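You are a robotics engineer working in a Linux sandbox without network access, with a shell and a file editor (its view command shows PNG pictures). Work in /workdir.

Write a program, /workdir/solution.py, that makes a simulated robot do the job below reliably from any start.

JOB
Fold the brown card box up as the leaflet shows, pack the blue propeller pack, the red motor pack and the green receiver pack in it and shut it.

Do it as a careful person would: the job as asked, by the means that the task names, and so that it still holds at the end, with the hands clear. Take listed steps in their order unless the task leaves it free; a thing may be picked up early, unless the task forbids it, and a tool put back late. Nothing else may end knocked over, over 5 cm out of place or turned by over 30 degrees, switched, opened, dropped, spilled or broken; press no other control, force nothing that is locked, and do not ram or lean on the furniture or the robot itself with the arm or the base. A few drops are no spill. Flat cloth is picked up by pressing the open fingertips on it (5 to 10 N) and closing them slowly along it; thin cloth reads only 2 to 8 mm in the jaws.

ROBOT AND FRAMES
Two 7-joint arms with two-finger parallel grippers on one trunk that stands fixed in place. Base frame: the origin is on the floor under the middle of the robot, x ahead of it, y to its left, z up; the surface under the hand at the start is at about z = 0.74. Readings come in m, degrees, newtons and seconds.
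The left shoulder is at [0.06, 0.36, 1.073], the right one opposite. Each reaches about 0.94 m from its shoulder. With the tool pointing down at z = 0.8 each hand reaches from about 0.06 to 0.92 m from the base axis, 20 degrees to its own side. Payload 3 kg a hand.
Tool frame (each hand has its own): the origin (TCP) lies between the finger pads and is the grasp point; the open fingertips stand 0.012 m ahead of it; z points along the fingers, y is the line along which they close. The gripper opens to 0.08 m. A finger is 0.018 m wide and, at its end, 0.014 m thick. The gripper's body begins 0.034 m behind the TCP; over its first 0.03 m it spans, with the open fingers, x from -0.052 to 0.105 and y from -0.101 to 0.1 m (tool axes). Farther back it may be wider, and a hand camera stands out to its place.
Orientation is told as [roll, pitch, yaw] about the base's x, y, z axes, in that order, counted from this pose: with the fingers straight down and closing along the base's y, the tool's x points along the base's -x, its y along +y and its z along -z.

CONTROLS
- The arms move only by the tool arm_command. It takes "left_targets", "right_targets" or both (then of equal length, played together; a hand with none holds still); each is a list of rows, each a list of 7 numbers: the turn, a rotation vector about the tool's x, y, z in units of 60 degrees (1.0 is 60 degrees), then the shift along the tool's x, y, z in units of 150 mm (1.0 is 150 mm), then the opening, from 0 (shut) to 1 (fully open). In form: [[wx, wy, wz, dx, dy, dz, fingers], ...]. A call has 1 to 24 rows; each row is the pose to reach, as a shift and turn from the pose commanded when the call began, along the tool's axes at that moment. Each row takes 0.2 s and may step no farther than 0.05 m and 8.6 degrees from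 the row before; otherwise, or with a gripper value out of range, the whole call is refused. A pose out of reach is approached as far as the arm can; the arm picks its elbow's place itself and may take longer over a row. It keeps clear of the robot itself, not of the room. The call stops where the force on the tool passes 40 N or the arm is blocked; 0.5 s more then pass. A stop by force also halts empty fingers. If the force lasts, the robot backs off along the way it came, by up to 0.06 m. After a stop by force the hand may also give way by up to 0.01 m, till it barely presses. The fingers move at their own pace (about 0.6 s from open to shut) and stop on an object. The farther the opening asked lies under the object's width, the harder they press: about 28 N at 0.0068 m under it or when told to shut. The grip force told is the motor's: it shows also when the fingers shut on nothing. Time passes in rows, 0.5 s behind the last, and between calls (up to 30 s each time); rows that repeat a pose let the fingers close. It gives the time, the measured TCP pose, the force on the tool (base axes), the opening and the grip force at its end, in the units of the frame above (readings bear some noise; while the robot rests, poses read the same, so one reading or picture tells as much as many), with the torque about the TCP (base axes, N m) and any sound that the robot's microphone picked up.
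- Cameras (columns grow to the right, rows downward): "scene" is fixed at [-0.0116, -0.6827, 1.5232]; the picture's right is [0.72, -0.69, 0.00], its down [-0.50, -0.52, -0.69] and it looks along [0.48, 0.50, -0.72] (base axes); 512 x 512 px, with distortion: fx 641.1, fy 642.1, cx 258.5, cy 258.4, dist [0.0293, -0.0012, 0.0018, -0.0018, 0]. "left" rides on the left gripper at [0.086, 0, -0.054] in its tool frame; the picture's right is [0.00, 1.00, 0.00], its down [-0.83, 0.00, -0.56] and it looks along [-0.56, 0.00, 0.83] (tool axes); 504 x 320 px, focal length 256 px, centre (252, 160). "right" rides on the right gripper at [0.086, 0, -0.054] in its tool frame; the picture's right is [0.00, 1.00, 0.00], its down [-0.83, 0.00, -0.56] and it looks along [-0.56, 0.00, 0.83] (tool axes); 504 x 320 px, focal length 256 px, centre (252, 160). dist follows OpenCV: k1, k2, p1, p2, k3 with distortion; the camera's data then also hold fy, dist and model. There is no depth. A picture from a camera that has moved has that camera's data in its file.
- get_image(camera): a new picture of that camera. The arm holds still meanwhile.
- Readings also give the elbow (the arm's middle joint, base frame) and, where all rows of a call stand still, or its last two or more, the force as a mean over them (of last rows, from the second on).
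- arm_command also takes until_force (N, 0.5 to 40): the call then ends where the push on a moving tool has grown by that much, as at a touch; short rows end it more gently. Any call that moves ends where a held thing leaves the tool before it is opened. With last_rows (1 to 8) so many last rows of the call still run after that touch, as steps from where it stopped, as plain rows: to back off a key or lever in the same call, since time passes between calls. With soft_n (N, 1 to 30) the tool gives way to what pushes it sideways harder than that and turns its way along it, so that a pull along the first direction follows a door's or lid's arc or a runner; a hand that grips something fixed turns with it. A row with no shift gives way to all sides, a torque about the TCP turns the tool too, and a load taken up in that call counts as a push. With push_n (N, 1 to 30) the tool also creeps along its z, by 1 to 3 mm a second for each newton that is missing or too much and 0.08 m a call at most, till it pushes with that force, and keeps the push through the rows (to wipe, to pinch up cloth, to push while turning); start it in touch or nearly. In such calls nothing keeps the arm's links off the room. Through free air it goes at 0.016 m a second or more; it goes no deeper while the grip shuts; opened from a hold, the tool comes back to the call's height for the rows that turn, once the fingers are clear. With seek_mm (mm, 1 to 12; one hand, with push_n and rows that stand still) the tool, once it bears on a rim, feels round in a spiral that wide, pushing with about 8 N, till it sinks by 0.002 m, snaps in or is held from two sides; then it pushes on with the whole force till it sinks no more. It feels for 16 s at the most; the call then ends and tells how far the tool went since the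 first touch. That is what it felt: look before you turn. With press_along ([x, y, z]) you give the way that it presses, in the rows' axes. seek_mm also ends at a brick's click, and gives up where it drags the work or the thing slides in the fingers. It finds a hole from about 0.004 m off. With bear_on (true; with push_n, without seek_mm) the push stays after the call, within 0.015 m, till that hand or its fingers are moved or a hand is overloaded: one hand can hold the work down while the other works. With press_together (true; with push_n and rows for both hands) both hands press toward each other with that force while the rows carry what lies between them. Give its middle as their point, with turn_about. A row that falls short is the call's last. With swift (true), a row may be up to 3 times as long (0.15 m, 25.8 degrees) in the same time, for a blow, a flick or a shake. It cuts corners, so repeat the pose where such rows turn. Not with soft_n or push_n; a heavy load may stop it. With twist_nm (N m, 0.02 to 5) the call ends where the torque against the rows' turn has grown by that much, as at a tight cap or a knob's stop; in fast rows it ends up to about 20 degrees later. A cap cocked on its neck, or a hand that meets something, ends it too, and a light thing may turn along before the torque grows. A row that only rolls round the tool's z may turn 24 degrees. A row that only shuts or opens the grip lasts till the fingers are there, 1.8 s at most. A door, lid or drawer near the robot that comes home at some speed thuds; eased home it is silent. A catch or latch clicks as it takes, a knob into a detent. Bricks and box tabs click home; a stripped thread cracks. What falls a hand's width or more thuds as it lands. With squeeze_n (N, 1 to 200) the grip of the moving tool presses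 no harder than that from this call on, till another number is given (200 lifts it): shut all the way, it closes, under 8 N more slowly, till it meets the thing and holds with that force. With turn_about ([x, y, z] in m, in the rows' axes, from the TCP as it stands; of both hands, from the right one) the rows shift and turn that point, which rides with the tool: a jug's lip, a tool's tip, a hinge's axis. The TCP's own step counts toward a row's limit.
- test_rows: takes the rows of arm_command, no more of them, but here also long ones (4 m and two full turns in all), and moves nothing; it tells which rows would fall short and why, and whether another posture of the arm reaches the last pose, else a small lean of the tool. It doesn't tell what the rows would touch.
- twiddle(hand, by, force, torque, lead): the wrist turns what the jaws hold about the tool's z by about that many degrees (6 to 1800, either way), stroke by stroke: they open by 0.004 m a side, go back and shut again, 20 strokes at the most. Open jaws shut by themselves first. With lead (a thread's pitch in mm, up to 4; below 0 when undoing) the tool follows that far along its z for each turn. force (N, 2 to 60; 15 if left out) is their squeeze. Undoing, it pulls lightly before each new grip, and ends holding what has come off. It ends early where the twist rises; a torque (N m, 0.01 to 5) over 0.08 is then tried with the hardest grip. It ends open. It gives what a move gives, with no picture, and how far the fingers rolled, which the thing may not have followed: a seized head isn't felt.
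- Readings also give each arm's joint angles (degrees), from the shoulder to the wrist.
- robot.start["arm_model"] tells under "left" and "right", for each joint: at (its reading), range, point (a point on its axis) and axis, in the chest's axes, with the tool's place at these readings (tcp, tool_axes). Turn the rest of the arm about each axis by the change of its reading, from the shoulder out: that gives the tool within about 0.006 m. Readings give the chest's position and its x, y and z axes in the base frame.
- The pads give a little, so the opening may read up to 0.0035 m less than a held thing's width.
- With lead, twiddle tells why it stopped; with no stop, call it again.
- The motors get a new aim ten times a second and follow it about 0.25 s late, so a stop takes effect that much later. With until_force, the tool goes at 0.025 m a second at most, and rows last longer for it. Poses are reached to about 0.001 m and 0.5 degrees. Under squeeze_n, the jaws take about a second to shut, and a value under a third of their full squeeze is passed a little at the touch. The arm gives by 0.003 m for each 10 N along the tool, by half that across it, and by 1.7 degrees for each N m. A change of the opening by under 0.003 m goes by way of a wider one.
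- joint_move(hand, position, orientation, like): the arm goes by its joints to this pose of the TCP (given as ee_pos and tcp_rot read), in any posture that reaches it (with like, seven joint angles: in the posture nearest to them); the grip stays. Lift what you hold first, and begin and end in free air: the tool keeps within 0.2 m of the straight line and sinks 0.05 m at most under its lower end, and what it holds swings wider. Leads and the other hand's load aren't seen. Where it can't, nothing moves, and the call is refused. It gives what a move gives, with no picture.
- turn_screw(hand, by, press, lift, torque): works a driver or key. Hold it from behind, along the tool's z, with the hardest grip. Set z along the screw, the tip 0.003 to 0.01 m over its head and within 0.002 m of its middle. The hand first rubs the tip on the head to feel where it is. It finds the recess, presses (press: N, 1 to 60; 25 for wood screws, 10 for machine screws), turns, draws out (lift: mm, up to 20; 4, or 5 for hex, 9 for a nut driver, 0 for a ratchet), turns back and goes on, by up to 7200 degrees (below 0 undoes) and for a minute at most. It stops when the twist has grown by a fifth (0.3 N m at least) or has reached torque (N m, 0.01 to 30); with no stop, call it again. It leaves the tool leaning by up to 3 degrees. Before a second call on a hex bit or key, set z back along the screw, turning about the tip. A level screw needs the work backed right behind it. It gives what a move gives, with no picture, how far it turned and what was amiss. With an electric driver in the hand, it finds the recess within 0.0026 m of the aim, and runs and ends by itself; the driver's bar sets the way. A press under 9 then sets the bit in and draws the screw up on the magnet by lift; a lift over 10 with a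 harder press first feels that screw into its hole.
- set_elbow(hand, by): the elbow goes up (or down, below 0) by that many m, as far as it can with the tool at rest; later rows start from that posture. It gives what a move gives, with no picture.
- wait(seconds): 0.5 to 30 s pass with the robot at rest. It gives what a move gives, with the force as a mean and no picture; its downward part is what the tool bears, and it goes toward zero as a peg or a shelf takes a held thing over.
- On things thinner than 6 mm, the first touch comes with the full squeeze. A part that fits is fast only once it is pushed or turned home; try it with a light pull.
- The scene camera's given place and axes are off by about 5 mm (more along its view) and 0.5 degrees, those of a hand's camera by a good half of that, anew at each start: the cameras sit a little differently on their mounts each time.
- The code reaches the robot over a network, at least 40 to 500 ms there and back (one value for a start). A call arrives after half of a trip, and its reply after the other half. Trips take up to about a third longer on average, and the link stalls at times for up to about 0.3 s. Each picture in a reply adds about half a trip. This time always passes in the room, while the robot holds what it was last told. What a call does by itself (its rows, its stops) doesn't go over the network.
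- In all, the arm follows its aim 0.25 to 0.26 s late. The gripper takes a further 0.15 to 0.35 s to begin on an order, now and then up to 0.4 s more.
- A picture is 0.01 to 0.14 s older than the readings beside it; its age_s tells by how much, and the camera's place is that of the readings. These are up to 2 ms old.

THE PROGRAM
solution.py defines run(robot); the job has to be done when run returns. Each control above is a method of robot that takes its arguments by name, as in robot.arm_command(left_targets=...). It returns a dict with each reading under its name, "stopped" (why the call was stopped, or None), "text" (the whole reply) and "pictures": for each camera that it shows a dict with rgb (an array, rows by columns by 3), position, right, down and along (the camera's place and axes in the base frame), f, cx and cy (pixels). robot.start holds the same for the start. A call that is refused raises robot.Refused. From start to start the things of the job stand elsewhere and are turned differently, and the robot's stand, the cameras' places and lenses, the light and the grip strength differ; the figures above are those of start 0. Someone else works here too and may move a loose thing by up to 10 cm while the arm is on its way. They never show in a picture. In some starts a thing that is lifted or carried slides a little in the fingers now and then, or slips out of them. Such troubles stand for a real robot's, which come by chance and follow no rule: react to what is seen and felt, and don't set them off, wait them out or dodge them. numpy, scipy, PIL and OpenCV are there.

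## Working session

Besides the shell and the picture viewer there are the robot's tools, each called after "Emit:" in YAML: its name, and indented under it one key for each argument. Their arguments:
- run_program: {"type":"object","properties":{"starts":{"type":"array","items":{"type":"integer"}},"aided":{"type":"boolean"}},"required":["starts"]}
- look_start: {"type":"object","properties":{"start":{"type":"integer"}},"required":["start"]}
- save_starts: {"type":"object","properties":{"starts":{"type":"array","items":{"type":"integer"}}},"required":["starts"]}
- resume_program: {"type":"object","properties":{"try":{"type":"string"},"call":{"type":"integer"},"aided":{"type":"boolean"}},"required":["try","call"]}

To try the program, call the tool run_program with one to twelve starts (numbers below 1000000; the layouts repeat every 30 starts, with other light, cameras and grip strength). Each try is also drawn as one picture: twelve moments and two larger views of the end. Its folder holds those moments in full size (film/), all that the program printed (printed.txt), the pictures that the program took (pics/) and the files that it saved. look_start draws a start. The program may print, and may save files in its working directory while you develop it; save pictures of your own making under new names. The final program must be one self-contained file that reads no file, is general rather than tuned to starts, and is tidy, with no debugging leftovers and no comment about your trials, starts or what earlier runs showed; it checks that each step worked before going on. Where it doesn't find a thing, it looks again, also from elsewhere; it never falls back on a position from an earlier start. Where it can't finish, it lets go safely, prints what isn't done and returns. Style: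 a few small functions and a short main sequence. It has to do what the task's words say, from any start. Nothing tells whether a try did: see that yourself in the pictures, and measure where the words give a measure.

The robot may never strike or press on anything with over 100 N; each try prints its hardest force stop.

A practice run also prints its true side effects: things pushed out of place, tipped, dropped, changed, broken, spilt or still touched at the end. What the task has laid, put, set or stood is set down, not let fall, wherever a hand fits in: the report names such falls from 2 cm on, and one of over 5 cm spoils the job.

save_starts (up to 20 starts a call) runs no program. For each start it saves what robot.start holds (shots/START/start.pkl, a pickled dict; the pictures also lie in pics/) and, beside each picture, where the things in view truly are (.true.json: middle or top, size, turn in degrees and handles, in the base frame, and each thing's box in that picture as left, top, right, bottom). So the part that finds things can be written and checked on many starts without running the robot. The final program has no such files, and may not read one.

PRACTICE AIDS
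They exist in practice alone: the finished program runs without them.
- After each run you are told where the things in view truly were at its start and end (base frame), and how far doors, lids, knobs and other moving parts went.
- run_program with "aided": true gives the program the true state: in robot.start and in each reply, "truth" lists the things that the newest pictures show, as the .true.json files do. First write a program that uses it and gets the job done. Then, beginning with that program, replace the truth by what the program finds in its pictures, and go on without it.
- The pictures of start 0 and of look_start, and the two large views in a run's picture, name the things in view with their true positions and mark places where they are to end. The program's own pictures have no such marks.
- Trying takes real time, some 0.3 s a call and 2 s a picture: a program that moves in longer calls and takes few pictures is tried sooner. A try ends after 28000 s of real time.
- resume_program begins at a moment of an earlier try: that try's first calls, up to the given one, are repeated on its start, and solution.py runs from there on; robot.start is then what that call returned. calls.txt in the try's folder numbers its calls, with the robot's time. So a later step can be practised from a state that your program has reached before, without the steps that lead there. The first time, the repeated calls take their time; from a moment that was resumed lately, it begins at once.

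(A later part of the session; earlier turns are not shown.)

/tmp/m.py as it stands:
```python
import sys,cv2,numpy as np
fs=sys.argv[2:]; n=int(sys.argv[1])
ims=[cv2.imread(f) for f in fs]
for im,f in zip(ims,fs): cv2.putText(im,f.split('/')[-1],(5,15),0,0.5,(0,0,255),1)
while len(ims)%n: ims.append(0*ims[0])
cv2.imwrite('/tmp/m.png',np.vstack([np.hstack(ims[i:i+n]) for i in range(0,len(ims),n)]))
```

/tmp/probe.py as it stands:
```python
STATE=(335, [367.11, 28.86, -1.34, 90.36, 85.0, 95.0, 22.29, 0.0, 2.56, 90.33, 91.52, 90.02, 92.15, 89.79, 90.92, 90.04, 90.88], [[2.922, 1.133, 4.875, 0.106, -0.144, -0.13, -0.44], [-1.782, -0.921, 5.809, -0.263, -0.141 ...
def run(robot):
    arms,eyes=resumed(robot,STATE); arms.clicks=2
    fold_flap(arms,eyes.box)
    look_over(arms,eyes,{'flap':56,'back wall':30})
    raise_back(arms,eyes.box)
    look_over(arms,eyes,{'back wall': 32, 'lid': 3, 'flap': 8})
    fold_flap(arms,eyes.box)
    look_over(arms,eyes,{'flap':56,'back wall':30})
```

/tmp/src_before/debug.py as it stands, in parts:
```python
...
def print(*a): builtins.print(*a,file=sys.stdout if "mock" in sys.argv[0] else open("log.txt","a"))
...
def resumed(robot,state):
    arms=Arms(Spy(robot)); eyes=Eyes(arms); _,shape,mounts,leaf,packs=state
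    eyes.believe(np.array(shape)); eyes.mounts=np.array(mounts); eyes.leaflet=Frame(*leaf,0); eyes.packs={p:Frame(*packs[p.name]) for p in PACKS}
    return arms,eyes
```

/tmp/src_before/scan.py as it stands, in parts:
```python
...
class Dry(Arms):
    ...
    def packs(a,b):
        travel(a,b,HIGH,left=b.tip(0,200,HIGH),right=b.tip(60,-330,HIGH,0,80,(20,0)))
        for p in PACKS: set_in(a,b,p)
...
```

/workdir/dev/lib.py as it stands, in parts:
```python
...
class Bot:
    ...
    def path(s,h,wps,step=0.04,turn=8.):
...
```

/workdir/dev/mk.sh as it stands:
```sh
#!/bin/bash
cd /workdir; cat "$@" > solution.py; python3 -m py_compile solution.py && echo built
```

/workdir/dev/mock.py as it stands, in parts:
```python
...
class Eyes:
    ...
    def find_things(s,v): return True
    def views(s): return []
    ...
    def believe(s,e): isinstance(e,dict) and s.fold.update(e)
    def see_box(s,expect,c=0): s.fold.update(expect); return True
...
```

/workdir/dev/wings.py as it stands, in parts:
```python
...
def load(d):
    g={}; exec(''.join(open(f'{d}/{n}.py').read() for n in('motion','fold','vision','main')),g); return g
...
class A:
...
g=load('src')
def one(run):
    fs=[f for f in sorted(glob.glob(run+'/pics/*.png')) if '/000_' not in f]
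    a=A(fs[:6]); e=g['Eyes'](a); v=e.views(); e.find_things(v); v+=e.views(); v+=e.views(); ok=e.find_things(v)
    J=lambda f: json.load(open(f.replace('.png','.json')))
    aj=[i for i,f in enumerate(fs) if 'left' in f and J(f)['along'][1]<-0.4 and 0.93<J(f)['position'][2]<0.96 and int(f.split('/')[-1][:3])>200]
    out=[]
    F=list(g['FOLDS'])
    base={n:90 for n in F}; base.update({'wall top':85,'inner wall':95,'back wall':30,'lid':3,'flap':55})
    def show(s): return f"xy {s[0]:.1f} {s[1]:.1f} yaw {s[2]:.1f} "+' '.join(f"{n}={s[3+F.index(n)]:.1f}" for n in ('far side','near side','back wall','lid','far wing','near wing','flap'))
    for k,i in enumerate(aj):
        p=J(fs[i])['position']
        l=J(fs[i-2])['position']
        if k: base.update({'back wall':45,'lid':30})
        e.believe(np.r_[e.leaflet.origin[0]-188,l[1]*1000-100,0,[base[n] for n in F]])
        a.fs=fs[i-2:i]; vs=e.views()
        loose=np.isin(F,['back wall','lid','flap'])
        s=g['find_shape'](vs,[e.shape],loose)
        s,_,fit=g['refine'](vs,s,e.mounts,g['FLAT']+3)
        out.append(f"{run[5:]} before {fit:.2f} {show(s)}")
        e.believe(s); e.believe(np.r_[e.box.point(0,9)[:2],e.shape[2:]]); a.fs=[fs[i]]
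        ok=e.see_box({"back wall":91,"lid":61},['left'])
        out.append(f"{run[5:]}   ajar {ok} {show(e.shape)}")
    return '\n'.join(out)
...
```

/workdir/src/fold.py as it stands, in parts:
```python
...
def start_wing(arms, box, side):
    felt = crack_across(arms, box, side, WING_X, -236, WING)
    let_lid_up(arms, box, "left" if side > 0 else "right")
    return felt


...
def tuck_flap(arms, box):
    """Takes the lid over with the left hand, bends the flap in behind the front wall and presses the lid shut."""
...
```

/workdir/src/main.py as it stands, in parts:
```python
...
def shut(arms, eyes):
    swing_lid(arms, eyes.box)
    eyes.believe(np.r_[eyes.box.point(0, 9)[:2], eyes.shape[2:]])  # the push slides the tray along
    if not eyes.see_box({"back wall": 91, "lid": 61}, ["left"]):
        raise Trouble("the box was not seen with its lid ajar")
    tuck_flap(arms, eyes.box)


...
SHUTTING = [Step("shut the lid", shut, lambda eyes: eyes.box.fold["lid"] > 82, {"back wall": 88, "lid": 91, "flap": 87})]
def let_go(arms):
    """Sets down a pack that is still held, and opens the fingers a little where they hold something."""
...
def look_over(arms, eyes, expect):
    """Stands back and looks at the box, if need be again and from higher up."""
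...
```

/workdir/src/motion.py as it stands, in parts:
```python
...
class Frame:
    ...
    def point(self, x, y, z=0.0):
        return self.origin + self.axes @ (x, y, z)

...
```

```bash
cd /workdir; ls runs/148_start379/pics/*.png | tail -22 | xargs -n1 basename | tr '\n' ' '; cd runs/148_start379/pics; python3 /tmp/m.py 4 $(ls *.png | tail -20 | head -12); cd ..; tail -90 calls.txt | head -64 | cut -c1-100 | tr '\n' ';'; cd /workdir; cat dev/mock.py | head -120
```

```text
206_left.png 207_right.png 214_left.png 215_right.png 242_left.png 243_right.png 254_left.png 255_right.png 268_left.png 269_right.png 275_left.png 276_right.png 283_left.png 284_right.png 290_left.png 291_right.png 298_left.png 299_right.png 305_left.png 306_right.png 312_left.png 313_right.png 181 461.4 s arm_command;182 462.8 s arm_command;183 464.3 s arm_command;184 466.7 s arm_command;185 468.2 s arm_command;186 469.9 s arm_command;187 471.2 s arm_command;188 473.3 s wait;189 476.2 s arm_command;190 477.9 s arm_command;191 479.5 s arm_command;192 481.2 s arm_command;193 482.8 s arm_command;194 484.5 s arm_command;195 486.1 s arm_command;196 487.8 s arm_command;197 491.9 s arm_command;198 494.5 s arm_command;199 500.2 s arm_command;200 501.4 s arm_command;201 501.8 s get_image;202 502.4 s get_image;203 507.6 s arm_command;204 510.9 s arm_command;205 512.3 s arm_command;206 518.0 s arm_command;207 522.0 s arm_command;208 527.7 s arm_command;209 529.7 s arm_command;210 535.0 s arm_command;211 535.4 s get_image;212 535.9 s get_image;213 541.4 s arm_command;214 544.8 s arm_command;215 546.3 s arm_command;216 547.4 s arm_command;217 549.8 s arm_command;218 553.6 s arm_command;219 558.9 s arm_command;220 564.1 s arm_command;221 566.5 s arm_command;222 568.0 s arm_command;223 573.3 s arm_command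;224 573.6 s get_image;225 574.1 s get_image;226 579.0 s arm_command;227 580.7 s wait;228 582.0 s arm_command;229 583.2 s arm_command;230 587.5 s arm_command;231 587.8 s get_image;232 588.4 s get_image;233 593.4 s arm_command;234 595.1 s wait;235 596.3 s arm_command;236 597.6 s arm_command;237 601.8 s arm_command;238 602.2 s get_image;239 602.7 s get_image;240 607.8 s arm_command;241 609.4 s wait;242 610.7 s arm_command;243 611.9 s arm_command;244 616.2 s arm_command;"""kinematic dry run of the whole job: python3 dev/mock.py [layouts]"""
import sys,json,glob,pickle,os
sys.path[:0]=['/workdir/dev']
from kin import *
from multiprocessing import Pool
src=''.join(open('/workdir/src/'+f).read() for f in('motion.py','fold.py','vision.py','main.py')); exec(compile(src,'sol','exec'))
NAMES=['far side','near side','far front ear','near front ear','far back ear','near back ear','front wall','wall top','inner wall','back wall','lid','far wing','near wing','flap']
def layout(s):
    T={}
    for f in glob.glob(f'/workdir/shots/{s}/pics/*.true.json'):
        t=json.load(open(f)); t=t.get('things',t) if isinstance(t,dict) else t
        for x in t: T[x['name'].replace('brown card box ','')]=x
    return T
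class Any:
    def __matmul__(s,o): return np.array([26.,26,26])
    def __getitem__(s,o): return 28. if sys._getframe(1).f_code.co_name!='shove_blank' else 0.
    def __sub__(s,o): return np.zeros(3)
def holds_it(*a): return True
KIN='-k' in sys.argv
class Mock(Arms):
    clicks=property(lambda s:2,lambda s,v:None)
    def __init__(s,n):
        st=pickle.load(open(f'/workdir/shots/{n}/start.pkl','rb')); s.reading=st; s.truth=layout(n); s.robot=s
        s.aim={h:Arms.pose(s,h) for h in HANDS}; s.q={h:np.array(st[h+'_joint angles']) for h in HANDS}; s.log={}; s.rows=0; s.calls=0
        s.S={h:spheres(h,s.q[h]) for h in HANDS}; s.notes=[]
        s.leaf=vec(*s.truth['box leaflet']['centre']); s.foot=1000*s.leaf[0]-96.5
    def pose(s,h): return s.aim[h]
    def force(s,h): return Any()
    def unwind(s,h): pass
    def grip(s,h,g,q=200): s.go(h,s.shifted(h,gap=g),rest=1); return 5.5
    def move(s,rest=0,**kw):
        fr=sys._getframe(1); names=[]
        while fr:
            if fr.f_code.co_filename=='sol' and fr.f_code.co_name not in('go','both','work','<lambda>','move'): names.append(fr.f_code.co_name)
            fr=fr.f_back
        tag='/'.join(names[::-1][:2])
        P=s.between({h:p for h,p in kw.items() if h in HANDS}); n=max(map(len,P.values())); s.rows+=n+rest; s.calls+=(n+rest+23)//24
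        last={h:s.aim[h] for h in P}
        for i in range(n*KIN):
            cur={h:p[min(i,len(p)-1)] for h,p in P.items()}
            if i<n-1 and all(np.linalg.norm(cur[h].place-last[h].place)<35 and np.abs(cur[h].axes-last[h].axes).max()<0.2 for h in P): continue
            last=cur; m=s.log.setdefault(tag,{})
            def note(k,v,w=''):
                if v<m.get(k,(1e9,))[0]: m[k]=(round(v),w)
            for h,p in cur.items():
                s.q[h],e=ik(h,p.place/1000,p.axes,s.q[h],it=25); s.S[h]=spheres(h,s.q[h],p.gap/80)
                lo,hi=np.array(M[h]['range']).T; mg=np.minimum(s.q[h]-lo,hi-s.q[h]); mg[3]=min(mg[3],(s.q[h][3]-25)/2)
                note('joint',mg.min() if e<0.002 else -1000*e,f'{h[0]}{mg.argmin()+1}{p.place.round()}')
                C=np.array([x[1] for x in s.S[h]]); r=np.array([x[2] for x in s.S[h]])
                d=np.maximum((s.foot/1000-C[:,0])*0.866+(C[:,2]-0.74)*0.5,np.maximum(np.abs(C[:,1]-s.leaf[1])-0.21,C[:,2]-1.005))-r
                note('leaf',1000*d.min(),h[0]+s.S[h][d.argmin()][0])
                d=np.maximum(np.maximum(s.leaf[0]-0.04-C[:,0],C[:,1]-s.leaf[1]-0.31),np.abs(C[:,2]-1.24)-0.05)-r; note('shelf',1000*d.min(),h[0]+s.S[h][d.argmin()][0])
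                pz=min((p.place+p.axes@v)[2]-740 for v in((105,20,-38),(105,-20,-38),(30,101,-34),(-30,101,-34),(30,-101,-34),(-30,-101,-34))); note('table',pz,h[0])
            c=clear(s.S['left'],s.S['right']); note('arms',c[0],c[1]+'-'+c[2])
        s.aim.update({h:p[-1] for h,p in P.items()})
class Eyes:
    shape=np.zeros(5)
    def __init__(s,a):
        s.arms=a
        s.a=a; s.hindered=Counter(); T=a.truth; t=T['brown card box']; s.fold=dict.fromkeys(NAMES,0.); s.set(Frame(*1000*vec(*t['centre'][:2]),t['yaw']%360-180))
        s.leaflet=Frame(a.foot,1000*a.leaf[1],0); s.packs={p:Frame(*1000*vec(*T[p.name]['centre'][:2]),T[p.name]['yaw'],p.size) for p in PACKS}
    def set(s,b): s.box=b; b.fold=s.fold
    def find_things(s,v): return True
    def views(s): return []
    def folded(s,e): return e
    def believe(s,e): isinstance(e,dict) and s.fold.update(e)
    def see_box(s,expect,c=0): s.fold.update(expect); return True
    def see_pack(s,p): return True
def wrap(name,after):
    f=globals()[name]
    def g(*a): r=f(*a); after(*a); return r
    globals()[name]=g
E=None
_hs=hold_sides
def hold_sides(*a):
    try: _hs(*a)
    except Trouble: pass
wrap('square_blank',lambda a,b,g:(E.set(g),a.notes.append(f'square{g.origin[:2].round()}')))
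wrap('slide',lambda a,b,g:(E.set(g),a.notes.append(f'slide{g.origin[:2].round()}')))
wrap('shove_blank',lambda a,b,w:(E.set(b.sub(0,w)),a.notes.append(f'shove{w:.0f}')))
_pick=pick
def pick(a,e,p):
    h=_pick(a,e,p); r=room(E,p,E.packs[p],h); a.notes.append(f'{p.name[0]}{h.shift:.0f}/{h.turn} room{r:.0f}'+(str(terms(E,p,E.packs[p],h)) if r<15 else '')); return h
def terms(eyes,pack,spot,hold):
    hand=hand_at(spot,hold); pose=hand.tip(0,0,GRIP_Z); x,y,z=eyes.leaflet.local(pose.place+GRIPPER@pose.axes.T).T
    taken=np.vstack([outline(hand),outline(spot)]); walls=distances(outline(hand),eyes.box.sub(0,0,0,(2*SIDE_X,2*WALL_Y)))
    T=dict(leaf=np.maximum(0.5*z-0.866*x,np.abs(y)-LEAFLET/2).min(),back=TABLE_BACK-x.max(),sh=np.linalg.norm(pose.place[:2]-SHOULDER['left'])-295,walls=max(8+walls.min(),4-walls.max()),**{o.name[0]:10+distances(taken,at).min() for o,at in eyes.packs.items() if o!=pack})
    return {k:round(v) for k,v in T.items() if v<15}
wrap('set_down',lambda a,e,p,h,s,z:(a.notes.append(('' if np.linalg.norm(s.origin-E.box.origin)<80 else f'->{E.leaflet.local(s.origin)[:2].round()}{s.yaw} room{room(E,p,s,h):.0f}')),E.packs.update({p:s})))
def one(n):
    global E
    a=Mock(n); E=Eyes(a)
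    try: survey(a,E); [work(a,E,st) for st in (TRAY,LOCK,COVER,PACKING,SHUTTING)]
    except Trouble as t: a.notes.append('TROUBLE '+str(t))
    return n,a.log,a.rows,a.calls,a.notes
if __name__=='__main__':
    N=[int(x) for x in sys.argv[1:] if x!='-k'] or range(30)
    with Pool(2) as p: out=p.map(one,N)
    for o in out: print(o[0],o[2],' '.join(o[4]))
    for tag in dict.fromkeys(t for o in out for t in o[1]):
        line=tag.ljust(30)
        for k,lim in(('arms',20),('joint',3),('leaf',10),('shelf',20),('table',4)):
            v=sorted((o[1][tag][k][0],o[0],o[1][tag][k][1]) for o in out if tag in o[1]); bad=[x[1] for x in v if x[0]<lim]
            if bad: line+=f" {k} {v[0][0]}@{v[0][1]}:{v[0][2]} BAD{bad[:8]}{len(bad)}"
        if 'BAD' in line: print(line)
```

View /tmp/m.png

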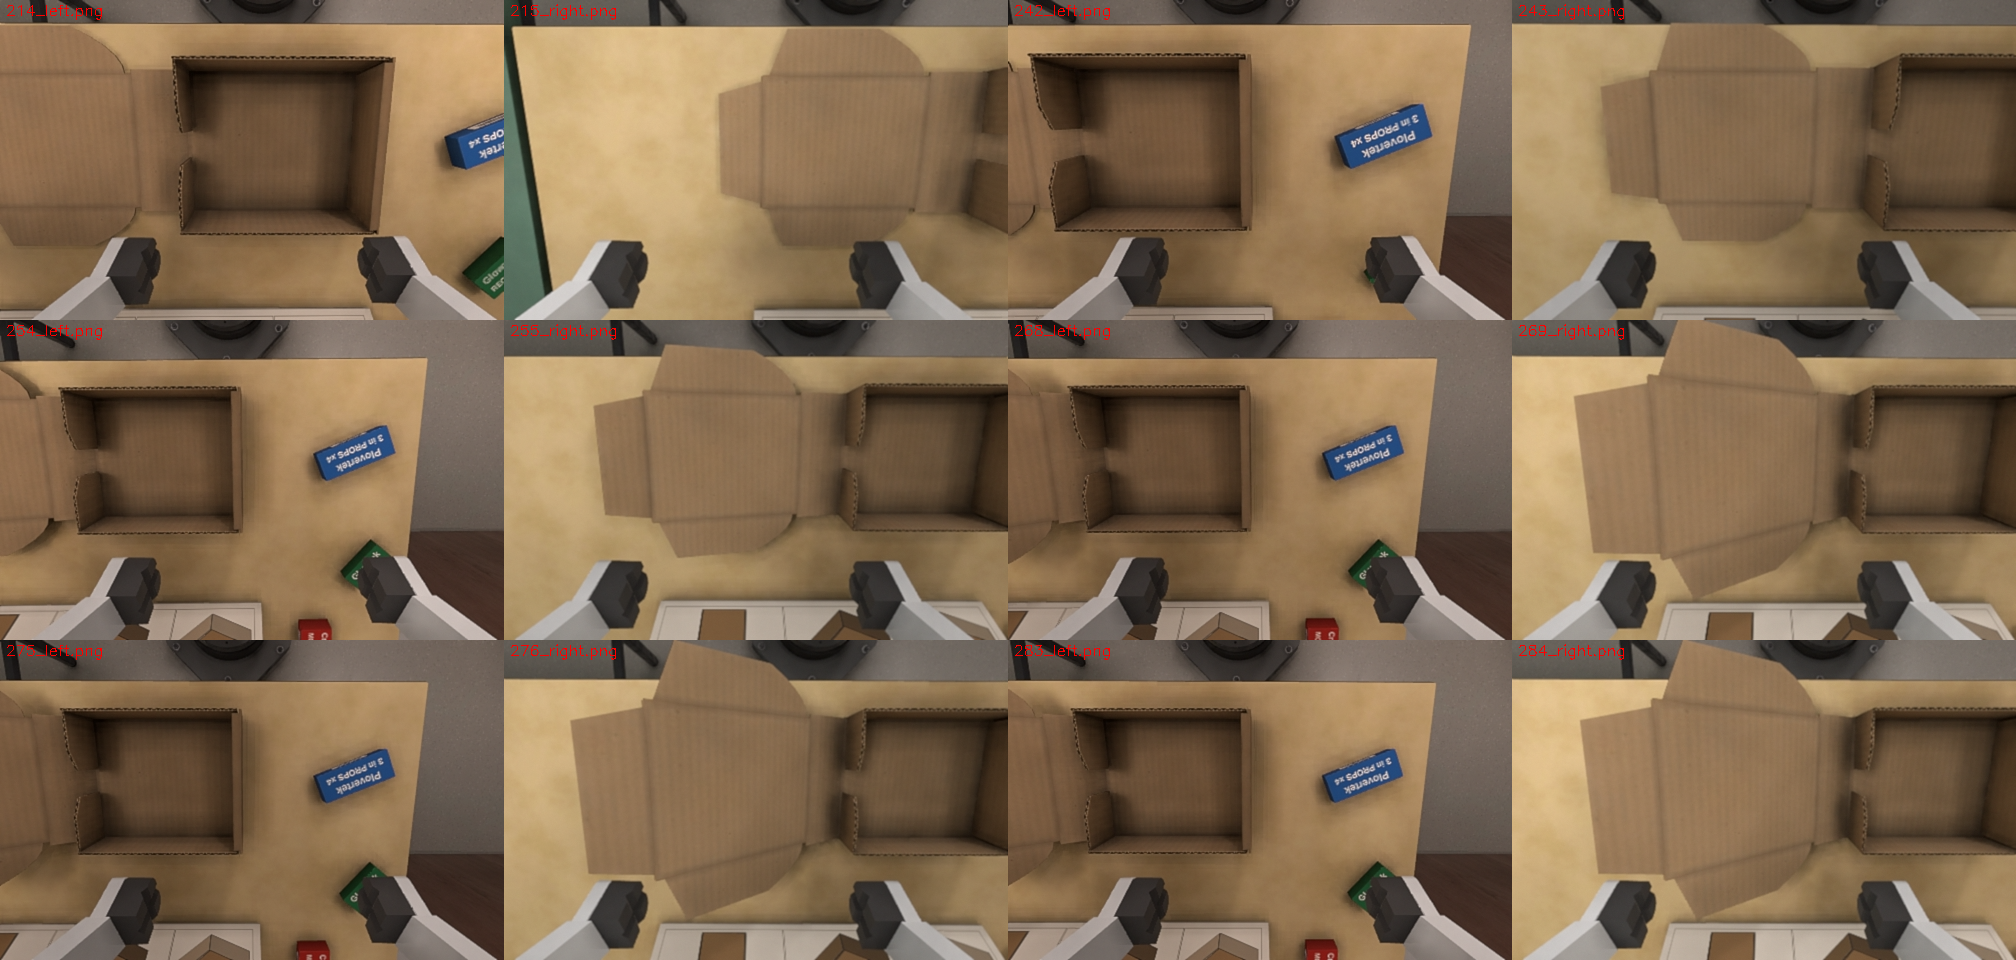

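```bash
cd /workdir; cat src/debug.py; cat dev/mkres.sh; cat mk.sh; for r in runs/146_* runs/143_* runs/137_*; do echo "$r $(grep -E 'tuck_flap' $r/printed.txt | sed -n '4,6p' | sed -E 's/.*tuck_flap//' | cut -c1-110 | tr '\n' '|')"; done | cut -c1-380
```

```text
# ================= practice layer
import sys,builtins
def print(*a): builtins.print(*a,file=sys.stdout if "mock" in sys.argv[0] else open("log.txt","a"))
np.set_printoptions(precision=1,suppress=True,linewidth=220)
class Spy:
    def __init__(s,robot):
        s.r=robot; s.Refused=robot.Refused; s.start=robot.start; s.truth={}; s.lately=set(); s.fresh=set(); s.n=0; s.eyes=None; s.last=robot.start; s.quiet=False; s.take(robot.start)
    def take(s,rep):
        if 'left_ee_pos' in rep: s.last=rep
        t=rep.get('truth')
        if t:
            if isinstance(t,dict): t=t.get('things',t)
            s.fresh={rename(x['name'].replace('brown card box ','')) for x in t}; s.lately|=s.fresh
            for x in t: s.truth[rename(x['name'].replace('brown card box ',''))]=x
        return rep
    def __getattr__(s,name):
        f=getattr(s.r,name)
        def call(**kw):
            rep=s.take(f(**kw)); s.n+=1
            if not s.quiet: s.show(name,kw,rep)
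            return rep
        return call
    def ang(s): return ' '.join(ab(k)+'=%.0f'%v['now'] for k,v in s.truth.items() if 'now' in v and abs(v['now'])>0.9 and k in s.fresh and 'switch' not in k and not ('ear' in k.split()[-1] and 87<v['now']<93)) if s.truth else ''
    def show(s,name,kw,rep):
        fr=sys._getframe(2)
        while fr.f_code.co_name in('move','go','look','both','each','play','views','<lambda>','<dictcomp>','<listcomp>'): fr=fr.f_back
        B=s.eyes.box if s.eyes else Frame(0,0,0); r=s.last; o=f"[{s.n}] {fr.f_code.co_name}:{fr.f_lineno}"
        open('joints.txt','a').write(repr((s.n,r['left_joint angles'],r['right_joint angles'],'meet the other' in rep['text'],'leant' in rep['text']))+'\n')
        if name=='get_image':
            import json
            open('views.jsonl','a').write(json.dumps(dict(n=s.n,cam=kw['camera'],truth=rep.get('truth'),tag=getattr(s,'tag',None),hands={k:r[k] for k in r if k.endswith(('ee_pos','tcp_rot','gripper_width'))}))+'\n'); return
        for h in HANDS:
            R=turn('xyz',r[h+'_tcp_rot'])@DOWN; p=1000*vec(*r[h+'_ee_pos'])+12*R[:,2]; f=B.axes.T@vec(*r.get(h+'_mean force',r[h+'_ft_force']))
            if h+'_targets' in kw or kw.get('hand')==h: o+=f" {h[0].upper()}{B.local(p)} g{1000*r[h+'_gripper_width']:.1f}/{r[h+'_gripper_force']:.0f} F{np.round(f).astype(int)}"
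            elif np.linalg.norm(f)>2.5: o+=f" {h[0]}F{np.round(f).astype(int)}"
        if 'brown card box' in s.truth:
            t=s.truth['brown card box']; o+=f" b{np.round(B.local(1000*vec(*t['centre']))-(0,0,1.5)).astype(int)}{(t['yaw']-B.yaw)%360-180:.0f}"+(f" t{t['tilt']}" if t['tilt'] else '')
        extra=[l for l in rep['text'].split('\n') if not l.startswith(('left_','right_','chest','clock','stops so far','left joints','right joints'))]
        print(o,s.ang(),[e[:160] for e in extra if e] or '')
    def true_pose(s):
        T={k:s.truth[k] for k in s.lately}
        M={'brown card box':(0,0),'far side':(71.5,0),'near side':(-71.5,0),'front wall':(0,86.5),'back wall':(0,-86.5)}
        if abs(T.get('back wall',{'now':9})['now'])<3: M['lid']=(0,-137.5)
        if abs(T.get('front wall',{'now':9})['now'])<3: M['wall top']=(0,137.5)
        k=[n for n in M if n in T]
        if len(k)<3: return np.full(3,np.nan)
        A=np.array([complex(*M[n]) for n in k]); B=1000*np.array([complex(*T[n].get('pivot',T[n]['centre'])[:2]) for n in k])
        a=np.angle(np.sum((B-B.mean())*np.conj(A-A.mean()))); c=B.mean()-A.mean()*np.exp(1j*a)
        return np.array([c.real,c.imag,np.degrees(a)])
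def rename(k): return k.replace('left','far').replace('right','near').replace('lid wing','wing').replace('lid flap','flap')
def ab(k): return ''.join(w[0] for w in k.replace('front wall','F W').split())
_refine,_Eyes,_run=refine,Eyes,run
FITS=[]
def refine(*a):
    r=_refine(*a); FITS.append(round(r[2],2)); return r
class Eyes(_Eyes):
    def __init__(s,arms): super().__init__(arms); s.spy=arms.robot; s.spy.eyes=s; s.spy.tag=('cal',{})
    def note(s,what,ok,expect={}):
        P=s.spy; T={k:P.truth[k] for k in P.lately}
        o=[f"{ab(k)}{a:.0f}"+(f"/{T[k]['now']:.0f}" if k in T else '') for k,a in s.box.fold.items() if k in expect or k in T and abs(T[k]['now']-a)>6]
        o+=[f"{p.name[0].upper()}{np.round(s.box.local(f.origin)[:2]).astype(int)}"+(f"!{e}" if p.name in T and np.abs(e:=f.origin[:2]-1000*vec(*T[p.name]['centre'][:2])).max()>3 else '')+('T' if f.size!=p.size else '') for p,f in s.packs.items()]
        print(f'SEE[{P.n}]',what,ok,*FITS,s.shape[:3],'err',s.shape[:3]-P.true_pose(),*o); FITS.clear(); P.lately=set()
        open('state.txt','a').write(repr((P.n,s.shape.round(2).tolist(),s.mounts.round(3).tolist(),s.leaflet and s.leaflet.origin[:2].tolist(),{p.name:(*f.origin[:2].tolist(),float(f.yaw),f.size) for p,f in s.packs.items()}))+'\n')
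        return ok
    def views(s,*a): s.spy.lately=set(); return super().views(*a)
    def find_things(s,v): return s.note('find',super().find_things(v))
    def see_box(s,e,*a): s.spy.tag=('box',e); return s.note('box',super().see_box(e,*a),e)
    def see_pack(s,p): s.spy.tag=('pack',p.name); return s.note(p.name.split()[0],super().see_pack(p))
    def see_leaning(s,p):
        ok=super().see_leaning(p); f=s.packs[p]; t=s.spy.truth[p.name]
        print('LEAN',ok,s.box.local(f.origin)[:2],round(f.yaw),np.array(f.size),round(f.slope),'true',s.box.local(1000*vec(*t['centre'])),t['yaw'],t['tilt'],t['foot_top_z']); return ok
def run(robot): _run(Spy(robot))
def resumed(robot,state):
    arms=Arms(Spy(robot)); eyes=Eyes(arms); _,shape,mounts,leaf,packs=state
    eyes.believe(np.array(shape)); eyes.mounts=np.array(mounts); eyes.leaflet=Frame(*leaf,0); eyes.packs={p:Frame(*packs[p.name]) for p in PACKS}
    return arms,eyes
mkres(){ # run_start call body
 ( echo "STATE=$(grep "^($2," runs/$1/state.txt | tail -1)"; echo "def run(robot):"; echo "    arms,eyes=resumed(robot,STATE); arms.clicks=2"; echo "$3" | sed 's/^/    /' ) > /tmp/probe.py; ./mk.sh /tmp/probe.py; }
#!/bin/bash
cd /workdir/src; cat motion.py fold.py vision.py main.py debug.py "$@" > ../solution.py; python3 -m py_compile ../solution.py && echo built
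runs/146_start331 
runs/146_start332 
runs/146_start334 
runs/146_start337 
runs/146_start339 
runs/146_start343 
runs/146_start344 
runs/146_start345 
runs/146_start357 
runs/146_start359 
runs/143_start312 
runs/143_start313 
runs/143_start314 
runs/143_start315 
runs/143_start316 
runs/143_start317 
runs/143_start318 
runs/143_start319 
runs/143_start320 
runs/143_start321 
runs/143_start322 
runs/143_start323 
runs/137_start264 
runs/137_start265 
runs/137_start266 
runs/137_start267 
runs/137_start268 
runs/137_start270 
runs/137_start271 
runs/137_start275 
runs/137_start276 
runs/137_start277 
runs/137_start278 
runs/137_start280 
```

```bash
cd /workdir; grep -E 'tuck_flap|swing_lid' runs/146_start331/log.txt | cut -c1-200; for r in runs/146_* runs/143_* runs/137_*; do echo "${r:5} $(grep -E 'tuck_flap' $r/log.txt | sed -n '4,6p' | sed -E 's/.*tuck_flap:[0-9]+ L\[[^]]*\]//; s/(fs|ns|FW|wt|iw|fw|nw)=[0-9]+ ?//g' | cut -c1-90 | tr '\n' '|')"; done | cut -c1-240; echo; grep -n -A3 "let_lid_up\|travel" runs/143_start319/log.txt | grep -i -E "reach|leant|meet" | cut -c1-300 | head -8
```

```text
[442] swing_lid:540 lF[-3  1 19] R[  -0.4 -286.1   54.6] g63.9/0 F[-1  0  2] b[ 0 -1  0]0 fs=89 fw=90 FW=90 ns=89 iw=93 wt=86 nw=90 f=59 
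[443] swing_lid:541 lF[-1  0 17] R[  -0.4 -153.3  187.9] g63.9/0 F[0 0 0] b[ 0 -1  0]0 fs=89 fw=90 l=5 FW=90 ns=89 iw=93 wt=86 nw=90 f=59 
[444] swing_lid:541 lF[-2  1 17] R[  1.    9.8 159.9] g63.9/0 F[-1 -1  0] b[ 0 -1  0]0 fs=89 fw=90 l=43 FW=90 ns=89 iw=93 wt=86 nw=90 f=59 
[445] swing_lid:542 L[ -0.4 169.4 149.3] g33.6/0 F[0 1 1] b[0 4 0]0 fs=89 bw=90 fw=90 l=41 FW=89 ns=89 iw=93 wt=86 nw=90 f=59 
[446] swing_lid:544 R[ -1.3  40.8 117. ] g63.9/0 F[0 0 1] b[-1  6  0]0 fs=89 fw=90 l=64 FW=89 ns=89 iw=93 wt=86 nw=90 f=59 
[448] tuck_flap:562 L[  0.2  64.5 130.7] g33.6/0 F[0 0 0] b[ 1 -1  0]-0 fs=89 fw=90 l=64 FW=89 ns=89 iw=93 wt=86 nw=90 f=59 
[449] tuck_flap:563 R[ -0.8 -94.3  41.3] g63.9/0 F[ 0 -2  0] b[1 1 0]-0 bw=90 fw=90 l=57 FW=89 iw=93 wt=86 nw=90 f=70 
[450] tuck_flap:564 L[  0.1  56.9 121.2] g43.7/0 F[-1 -1  0] b[1 1 0]-0 bw=90 fw=90 l=61 FW=89 iw=93 wt=86 nw=90 f=60 
[451] tuck_flap:565 L[ -0.6  53.2 107.4] g30.8/2 F[0 2 1] b[1 1 0]-0 bw=90 fw=90 l=65 FW=89 iw=93 wt=86 nw=90 f=105 
[452] tuck_flap:566 L[-0.1 60.5 77.8] g31.0/1 F[0 2 1] b[1 1 0]-0 bw=90 l=77 FW=89 iw=93 wt=86 nw=90 f=108 
[453] tuck_flap:569 L[ 0.3 66.6 57.5] g30.3/0 F[0 0 1] b[2 3 0]-0 bw=88 l=92 FW=89 iw=93 wt=86 nw=89 f=88 
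[454] tuck_flap:570 L[ 0.2 64.8 78.6] g30.3/0 F[0 1 1] R[  -0.5 -108.7   41.3] g63.9/0 F[ 0 -1  0] b[2 3 0]-0 bw=88 l=92 FW=89 iw=93 wt=86 nw=89 f=88 
146_start331  g30.8/2 F[0 2 1] b[1 1 0]-0 bw=90 l=65 f=105 | g31.0/1 F[0 2 1] b[1 1 0]-0 bw=90 l=77 f=108 | g30.3/0 F[0 0 1] b[2 3 0]-0 bw=88 l=92 f=88 |
146_start332  g40.8/3 F[0 3 1] rF[ 0 -3  0] b[0 1 0]-1 bw=90 l=63 f=98 | g30.7/2 F[0 2 1] b[0 1 0]0 bw=90 l=77 f=107 | g30.1/0 F[0 0 1] b[0 2 0]0 bw=90 l=89 f=91 |
146_start334  g31.4/1 F[0 3 1] rF[ 0 -3  0] b[0 1 0]-1 bw=90 l=65 f=104 | g30.9/1 F[0 2 1] b[1 1 0]-1 bw=90 l=77 f=104 | g30.9/0 F[0 0 1] b[0 4 0]-1 bw=88 l=91 f=89 |
146_start337  g31.1/1 F[-1  3  1] rF[ 0 -3  0] b[-1  0 -1]0 bw=90 l=66 f=104 | g31.2/1 F[-1  2  1] b[-1  0 -1]0 bw=90 l=77 f=104 | g30.6/0 F[ 0 -1  1] b[-1  2 -1]0 bw=88 l=92 f=88 |
146_start339  g31.5/1 F[0 3 2] rF[ 0 -3  0] b[-1  3  0]0 bw=90 l=65 f=108 | g31.5/1 F[0 3 1] rF[ 0 -3  0] b[-1  3  0]0 bw=90 l=78 f=109 | g31.1/0 F[0 0 1] b[-1  3  0]0 bw=90 l=89 f=91 |
146_start343  g31.1/2 F[-1  3  1] rF[ 0 -3  0] b[1 0 0]-0 bw=90 l=66 f=102 | g31.2/1 F[0 2 1] b[1 0 0]-0 bw=90 l=77 f=102 | g30.6/0 F[0 0 0] b[1 4 0]-0 bw=88 l=92 f=88 |
146_start344  g31.3/1 F[1 3 1] rF[-1 -3  0] b[-1  1  0]-0 bw=89 l=66 f=105 | g31.3/1 F[0 3 1] b[-1  1  0]-0 bw=89 l=78 f=105 | g30.8/0 F[0 0 1] b[-1  4  0]-0 bw=88 l=91 f=88 |
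146_start345  g31.1/1 F[0 2 1] rF[ 0 -3  0] b[ 1  1 -1]1 bw=90 l=65 f=105 | g30.7/1 F[0 2 1] b[ 1  1 -1]1 bw=90 l=77 f=107 | g30.7/1 F[ 0 -1  1] b[ 1  4 -1]1 bw=88 l=92 f=88 |
146_start357  g29.7/3 F[0 2 1] b[1 2 0]1 bw=90 l=65 f=109 | g30.8/2 F[0 2 1] b[0 2 0]1 bw=90 l=77 f=107 | g30.3/1 F[ 0 -1  2] b[1 4 0]-0 bw=88 l=92 f=88 |
146_start359  g29.5/2 F[0 2 1] b[ 0 -1 -1]-0 bw=90 l=65 nbe=95 f=106 | g28.9/2 F[0 2 1] b[ 0 -1 -1]-0 bw=90 l=78 nbe=95 f=105 | g30.9/0 F[0 0 2] b[ 1  1 -1]-0 bw=88 l=92 f=88 |
143_start312 
143_start313 
143_start314 
143_start315 
143_start316 
143_start317 
143_start318 
143_start319 
143_start320 
143_start321 
143_start322 
143_start323 
137_start264  g31.3/2 F[0 2 1] b[-2  1 -1]1 bw=89 l=66 f=108 | g30.7/1 F[0 2 0] rF[ 0 -3  0] b[-2  1 -1]-0 bw=89 l=78 f=106 | g30.4/0 F[-1  0  1] b[-2  2 -1]1 bw=88 l=92 f=88 |
137_start265  g34.1/0 F[0 2 1] b[-1  1  0]0 bw=90 l=64 f=103 | g31.0/1 F[0 2 1] b[-1  1  0]0 bw=90 l=76 f=104 | g30.4/0 F[0 0 1] b[0 4 0]0 bw=88 l=92 f=88 |
137_start266  g31.4/1 F[1 3 2] rF[ 0 -3  0] b[0 2 0]-0 bw=90 l=66 f=105 | g31.3/1 F[0 3 1] rF[ 0 -3  0] b[1 2 0]-0 bw=90 l=77 f=107 | g30.7/0 F[1 0 1] b[1 5 0]-0 bw=88 l=92 f=87 |
137_start267  g30.7/1 F[0 2 1] b[ 1  2 -1]-0 bw=89 l=66 f=107 | g30.7/1 F[0 2 1] b[ 1  2 -1]-0 bw=89 l=78 f=108 | g30.6/0 F[0 0 0] b[ 1  4 -1]-0 bw=88 l=92 f=88 |
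137_start268  g32.4/1 F[0 3 2] rF[ 0 -3  0] b[0 1 0]0 bw=90 l=66 f=106 | g30.8/1 F[0 3 0] rF[ 0 -3  0] b[0 1 0]0 bw=90 l=78 f=108 | g31.0/0 F[0 0 0] b[1 4 0]0 bw=88 l=92 f=88 |
137_start270 
137_start271  g30.2/3 F[0 2 1] b[ 0  1 -1]0 bw=90 l=65 f=111 | g30.6/1 F[0 2 1] rF[ 0 -3  0] b[ 0  1 -1]0 bw=90 l=77 f=107 | g30.1/0 F[0 0 1] b[ 0  3 -1]0 bw=88 l=92 f=88 |
137_start275  g32.5/1 F[0 3 1] rF[ 0 -3  0] b[-1  2  0]-0 bw=89 l=67 f=109 | g32.5/1 F[0 3 1] rF[ 0 -3  0] b[-1  2  0]-0 bw=90 l=78 f=108 | g31.1/0 F[0 0 0] b[-1  7  0]-0 bw=88 l=93 f=87 |
137_start276  g31.0/2 F[0 3 2] rF[ 0 -3  0] b[ 0  1 -1]0 bw=89 l=66 f=106 | g31.0/1 F[0 2 1] rF[ 0 -3  0] b[ 0  1 -1]0 bw=90 l=77 f=107 | g30.7/0 F[0 0 1] b[ 0  4 -1]0 bw=88 l=92 f=88 |
137_start277  g30.7/1 F[0 3 2] rF[ 0 -3  0] b[-1  2 -1]-0 bw=89 l=66 f=108 | g30.7/1 F[1 3 0] rF[ 0 -3  0] b[-1  2 -1]-0 bw=89 l=78 f=108 | g30.2/0 F[0 0 0] b[ 0  5 -1]-0 bw=88 l=92 f=88 |
137_start278  g31.3/1 F[0 3 1] rF[ 0 -4  0] b[1 1 0]-1 l=66 bw=89 f=107 | g31.6/1 F[0 3 1] rF[ 0 -3  0] b[1 1 0]-1 l=77 bw=90 f=109 | g31.1/0 F[0 0 1] b[0 4 0]-1 l=92 bw=88 f=87 |
137_start280  g30.7/2 F[0 3 1] rF[ 0 -3  0] b[ 0  2 -1]-0 bw=90 l=66 f=109 | g30.6/1 F[1 3 0] rF[ 0 -3  0] b[-1  2 -1]1 bw=90 l=77 f=108 | g30.4/0 F[0 0 1] b[ 0  5 -1]-0 bw=88 l=92 f=88 |

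grep: runs/143_start312/log.txt: No such file or directory
grep: runs/143_start313/log.txt: No such file or directory
grep: runs/143_start314/log.txt: No such file or directory
grep: runs/143_start315/log.txt: No such file or directory
grep: runs/143_start316/log.txt: No such file or directory
grep: runs/143_start317/log.txt: No such file or directory
grep: runs/143_start318/log.txt: No such file or directory
grep: runs/143_start319/log.txt: No such file or directory
grep: runs/143_start320/log.txt: No such file or directory
grep: runs/143_start321/log.txt: No such file or directory
grep: runs/143_start322/log.txt: No such file or directory
grep: runs/143_start323/log.txt: No such file or directory
grep: runs/143_start319/log.txt: No such file or directory
```

```bash
cd /workdir; cat > dev/state.py <<'E'
import sys; sys.path.insert(0,'dev')
from wings import *
run,num=sys.argv[1],sys.argv[2]; upd=eval(sys.argv[3])
fs=[f for f in sorted(glob.glob(run+'/pics/*.png')) if '/000_' not in f]
a=A(fs[:6]); e=g['Eyes'](a); v=e.views(); e.find_things(v); v+=e.views(); v+=e.views(); ok=e.find_things(v)
i=[k for k,f in enumerate(fs) if f'/{num}_' in f][0]
F=list(g['FOLDS']); base={n:90 for n in F}; base.update({'wall top':85,'inner wall':95,'back wall':30,'lid':3,'flap':55}); base.update(upd)
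l=json.load(open(fs[i].replace('.png','.json')))['position']
e.believe(np.r_[e.leaflet.origin[0]-188,l[1]*1000-100,0,[base[n] for n in F]]); a.fs=fs[i:i+2]
ok=e.see_box({k:base[k] for k in('back wall','lid','flap')})
print('STATE='+repr((0,e.shape.round(2).tolist(),e.mounts.round(3).tolist(),e.leaflet.origin[:2].tolist(),{p.name:(*f.origin[:2].tolist(),float(f.yaw),f.size) for p,f in e.packs.items()})))
E
python3 dev/state.py runs/148_start379 268 "{'far wing':0,'near wing':0,'flap':8}" | tee /tmp/s379.py; python3 dev/state.py runs/148_start376 481 "{'back wall':48,'lid':52}" | tee /tmp/s376.py; grep -n "SEE" runs/143_start319/log.txt | sed -n '18,30p' | cut -c1-200; sed -n 405,418p runs/148_start376/calls.txt
```

```text
STATE=(0, [513.23, -19.07, 0.05, 90.0, 85.0, 95.0, 32.49, 0.85, 2.85, 89.3, 0.0, 90.0, 90.0, 89.54, 0.0, 90.0, 90.0], [[-2.5, -0.458, 2.694, -0.082, 0.084, 0.268, -0.412], [2.731, -1.484, 4.391, -0.019, 0.038, -0.041, -0.509]], [702.5, -117.0], {'blue propeller pack': (507.76220703125, 197.8768310546875, 112.31799507141113, (84, 34, 18)), 'red motor pack': (619.4370727539062, 119.46321105957031, 47.53864669799805, (44, 40, 20)), 'green receiver pack': (649.1778564453125, 223.79116821289062, 140.0214500427246, (58, 34, 17))})
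STATE=(0, [370.51, 41.65, -1.13, 90.0, 85.0, 95.0, 48.02, 52.12, 62.19, 88.86, 90.0, 90.0, 90.0, 88.88, 90.0, 90.0, 90.0], [[2.056, -1.053, -1.914, 0.065, 0.012, 0.118, -0.625], [-1.698, -0.191, -3.933, 0.039, 0.292, -0.063, -0.515]], [555.5, -96.0], {'blue propeller pack': (367.79290771484375, -0.1235198974609375, 178.8853530883789, (84, 34, 18)), 'red motor pack': (403.5014343261719, 64.16641235351562, 177.15801239013672, (44, 40, 20)), 'green receiver pack': (344.92352294921875, 66.5028076171875, 178.52513885498047, (58, 34, 17))})
405 1004.8 s arm_command
406 1007.6 s joint_move
407 1007.9 s get_image
408 1008.4 s get_image
409 1013.7 s arm_command
410 1017.1 s arm_command
411 1018.6 s arm_command
412 1022.3 s arm_command
413 1028.1 s arm_command
414 1032.5 s arm_command
415 1037.2 s arm_command
416 1040.3 s arm_command
417 1040.7 s get_image
418 1044.4 s arm_commandgrep: runs/143_start319/log.txt: No such file or directory
```

```bash
cd /workdir; ls runs/148_start376/pics | grep png | tail -19 | head -4; N=$(ls runs/148_start376/pics | grep png | grep -B2 472_left | head -1 | cut -c1-3); python3 dev/state.py runs/148_start376 $N "{}" > /tmp/s376.py; cat /tmp/s376.py | cut -c1-200
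( sed 's/^STATE/S376/' /tmp/s376.py; sed 's/^STATE/S379/' /tmp/s379.py; cat <<'E'
def run(robot):
    if robot.start['clock']<700:
        arms,eyes=resumed(robot,S379); arms.clicks=2
        print(robot.start['left_joint angles'],robot.start['right_joint angles'])
        try: start_wing(arms,eyes.box,1)
        except Trouble as t: print('T',t); print(arms.reading['text'])
        return
    arms,eyes=resumed(robot,S376); arms.clicks=2
    import pickle
    st=pickle.load(open('/workdir/shots/16/start.pkl','rb')) if 0 else None
    arms.robot.start=dict(robot.start,**{'left_joint angles':[8.4,-10.3,6.5,142.2,1.6,48.1,13.8],'right_joint angles':[14.9,-5.9,5.4,127.5,0.7,58.4,19.9]})
    eyes.believe(np.r_[eyes.box.point(0, 9)[:2], eyes.shape[2:]])
    eyes.see_box({"back wall": 91, "lid": 61}, ["left"])
    f=arms.force
    def fake(h):
        return f(h)+((0,0,20) if sys._getframe(1).f_code.co_name=='tuck_flap' else 0)
    arms.force=fake
    try: tuck_flap(arms,eyes.box)
    except Trouble as t: print('T',t); let_go(arms)
    arms.force=f
    look_over(arms,eyes,SHUTTING[-1].expect)
    try: shut(arms,eyes)
    except Trouble as t: print('T',t); let_go(arms)
E
) > /tmp/probe.py; sed -i 's/e\[:160\]/e[:400]/' src/debug.py; ./mk.sh /tmp/probe.py
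```

```text
456_left.png
458_left.png
461_left.png
462_right.png
STATE=(0, [371.11, 30.83, -1.55, 90.0, 85.0, 95.0, 12.32, 14.14, 57.32, 89.07, 90.0, 90.0, 90.0, 88.86, 90.0, 90.0, 90.0], [[2.056, -1.053, -1.914, 0.065, 0.012, 0.118, -0.625], [-1.698, -0.191, -3.93
built
```

Emit:
resume_program:
  try: "148_start376"
  call: 416
  aided: true

```text
start 376: the program ran to its end; ended at 1128 s after 31 calls; force stops 7, the hardest at 49 N; side effects: none; picture: runs/149_start376/film.png
truly, at the start (base frame, m): brown card box middle [0.412, -0.127, 0.741], turned -180.0 degrees; blue propeller pack middle [0.366, 0.161, 0.749], turned -96.0 degrees; brown card box inside top [0.412, -0.128, 0.743], turned -180.0 degrees; red motor pack middle [0.59, 0.17, 0.75], turned 139.0 degrees; green receiver pack middle [0.495, 0.113, 0.748], turned -55.0 degrees; box leaflet middle [0.65, -0.098, 0.873], turned -90.0 degrees; label carton middle [0.683, -0.175, 1.249], turned -94.0 degrees; lens carton middle [0.683, -0.091, 1.247], turned -89.0 degrees; brown card box left side middle [0.509, -0.126, 0.741], turned to -0.0 degrees (shut 90.0, open 0.0); brown card box left back ear middle [0.51, -0.238, 0.741], turned to 0.0 degrees (shut 90.0, open 0.0); brown card box back wall middle [0.413, -0.239, 0.741], turned to -0.0 degrees (shut 90.0, open 0.0); brown card box left front ear middle [0.508, -0.013, 0.741], turned to -0.0 degrees (shut 90.0, open 0.0); brown card box front wall middle [0.411, -0.014, 0.741], turned to -0.0 degrees (shut 90.0, open 0.0); brown card box inner wall middle [0.411, 0.043, 0.741], turned to 0.0 degrees (shut 90.0, open 0.0); brown card box right side middle [0.315, -0.127, 0.741], turned to -0.0 degrees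 (shut 90.0, open 0.0); brown card box wall top middle [0.411, 0.015, 0.741], turned to -0.0 degrees (shut 90.0, open 0.0)
truly, at the end (base frame, m): brown card box middle [0.37, 0.062, 0.741], turned 179.0 degrees; blue propeller pack middle [0.368, 0.027, 0.752], turned 0.0 degrees; brown card box inside top [0.37, 0.061, 0.743], turned 179.0 degrees; red motor pack middle [0.403, 0.087, 0.753], turned 179.0 degrees; green receiver pack middle [0.345, 0.089, 0.751], turned -1.0 degrees; brown card box back wall middle [0.369, -0.025, 0.767], turned to 87.5 degrees (shut 90.0, open 0.0); brown card box wall top middle [0.371, 0.146, 0.793], turned to 85.9 degrees (shut 90.0, open 0.0); brown card box right back ear middle [0.327, -0.021, 0.767], turned to 89.5 degrees (shut 90.0, open 0.0); brown card box lid flap middle [0.371, 0.138, 0.771], turned to 87.0 degrees (shut 90.0, open 0.0); brown card box inner wall middle [0.371, 0.142, 0.768], turned to 93.3 degrees (shut 90.0, open 0.0); brown card box front wall middle [0.371, 0.149, 0.767], turned to 89.5 degrees (shut 90.0, open 0.0); brown card box lid middle [0.37, 0.055, 0.792], turned to 92.7 degrees (shut 90.0, open 0.0); brown card box right lid wing middle [0.303, 0.059, 0.772], turned to 89.1 degrees (shut 90.0, open 0.0); brown card box right side middle [0.299, 0.063, 0.767], turned to 90.9 degrees (shut 90.0, open 0.0); brown card box left side middle [0.441, 0.062, 0.767], turned to 91.4 degrees (shut 90.0, open 0.0); box leaflet middle [0.65, -0.098, 0.873], turned -90.0 degrees
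truly, parts that move: brown card box left side turns from 90 (shut) to 0 (open) degrees: -0 at the start, -0 to 123.9 on the way, 91.4 at the end; brown card box left back ear turns from 90 (shut) to 0 (open) degrees: 0 at the start, 0 to 167 on the way, 89.5 at the end; brown card box back wall turns from 90 (shut) to 0 (open) degrees: -0 at the start, -1.1 to 90.5 on the way, 87.5 at the end; brown card box left front ear turns from 90 (shut) to 0 (open) degrees: -0 at the start, -0 to 165.8 on the way, 89.6 at the end; brown card box front wall turns from 90 (shut) to 0 (open) degrees: -0 at the start, -0.5 to 90.6 on the way, 89.5 at the end; brown card box inner wall turns from 90 (shut) to 0 (open) degrees: 0 at the start, 0 to 104.8 on the way, 93.3 at the end; brown card box right side turns from 90 (shut) to 0 (open) degrees: -0 at the start, -0 to 128.3 on the way, 90.9 at the end; brown card box wall top turns from 90 (shut) to 0 (open) degrees: -0 at the start, -0.2 to 95.5 on the way, 85.9 at the end
```

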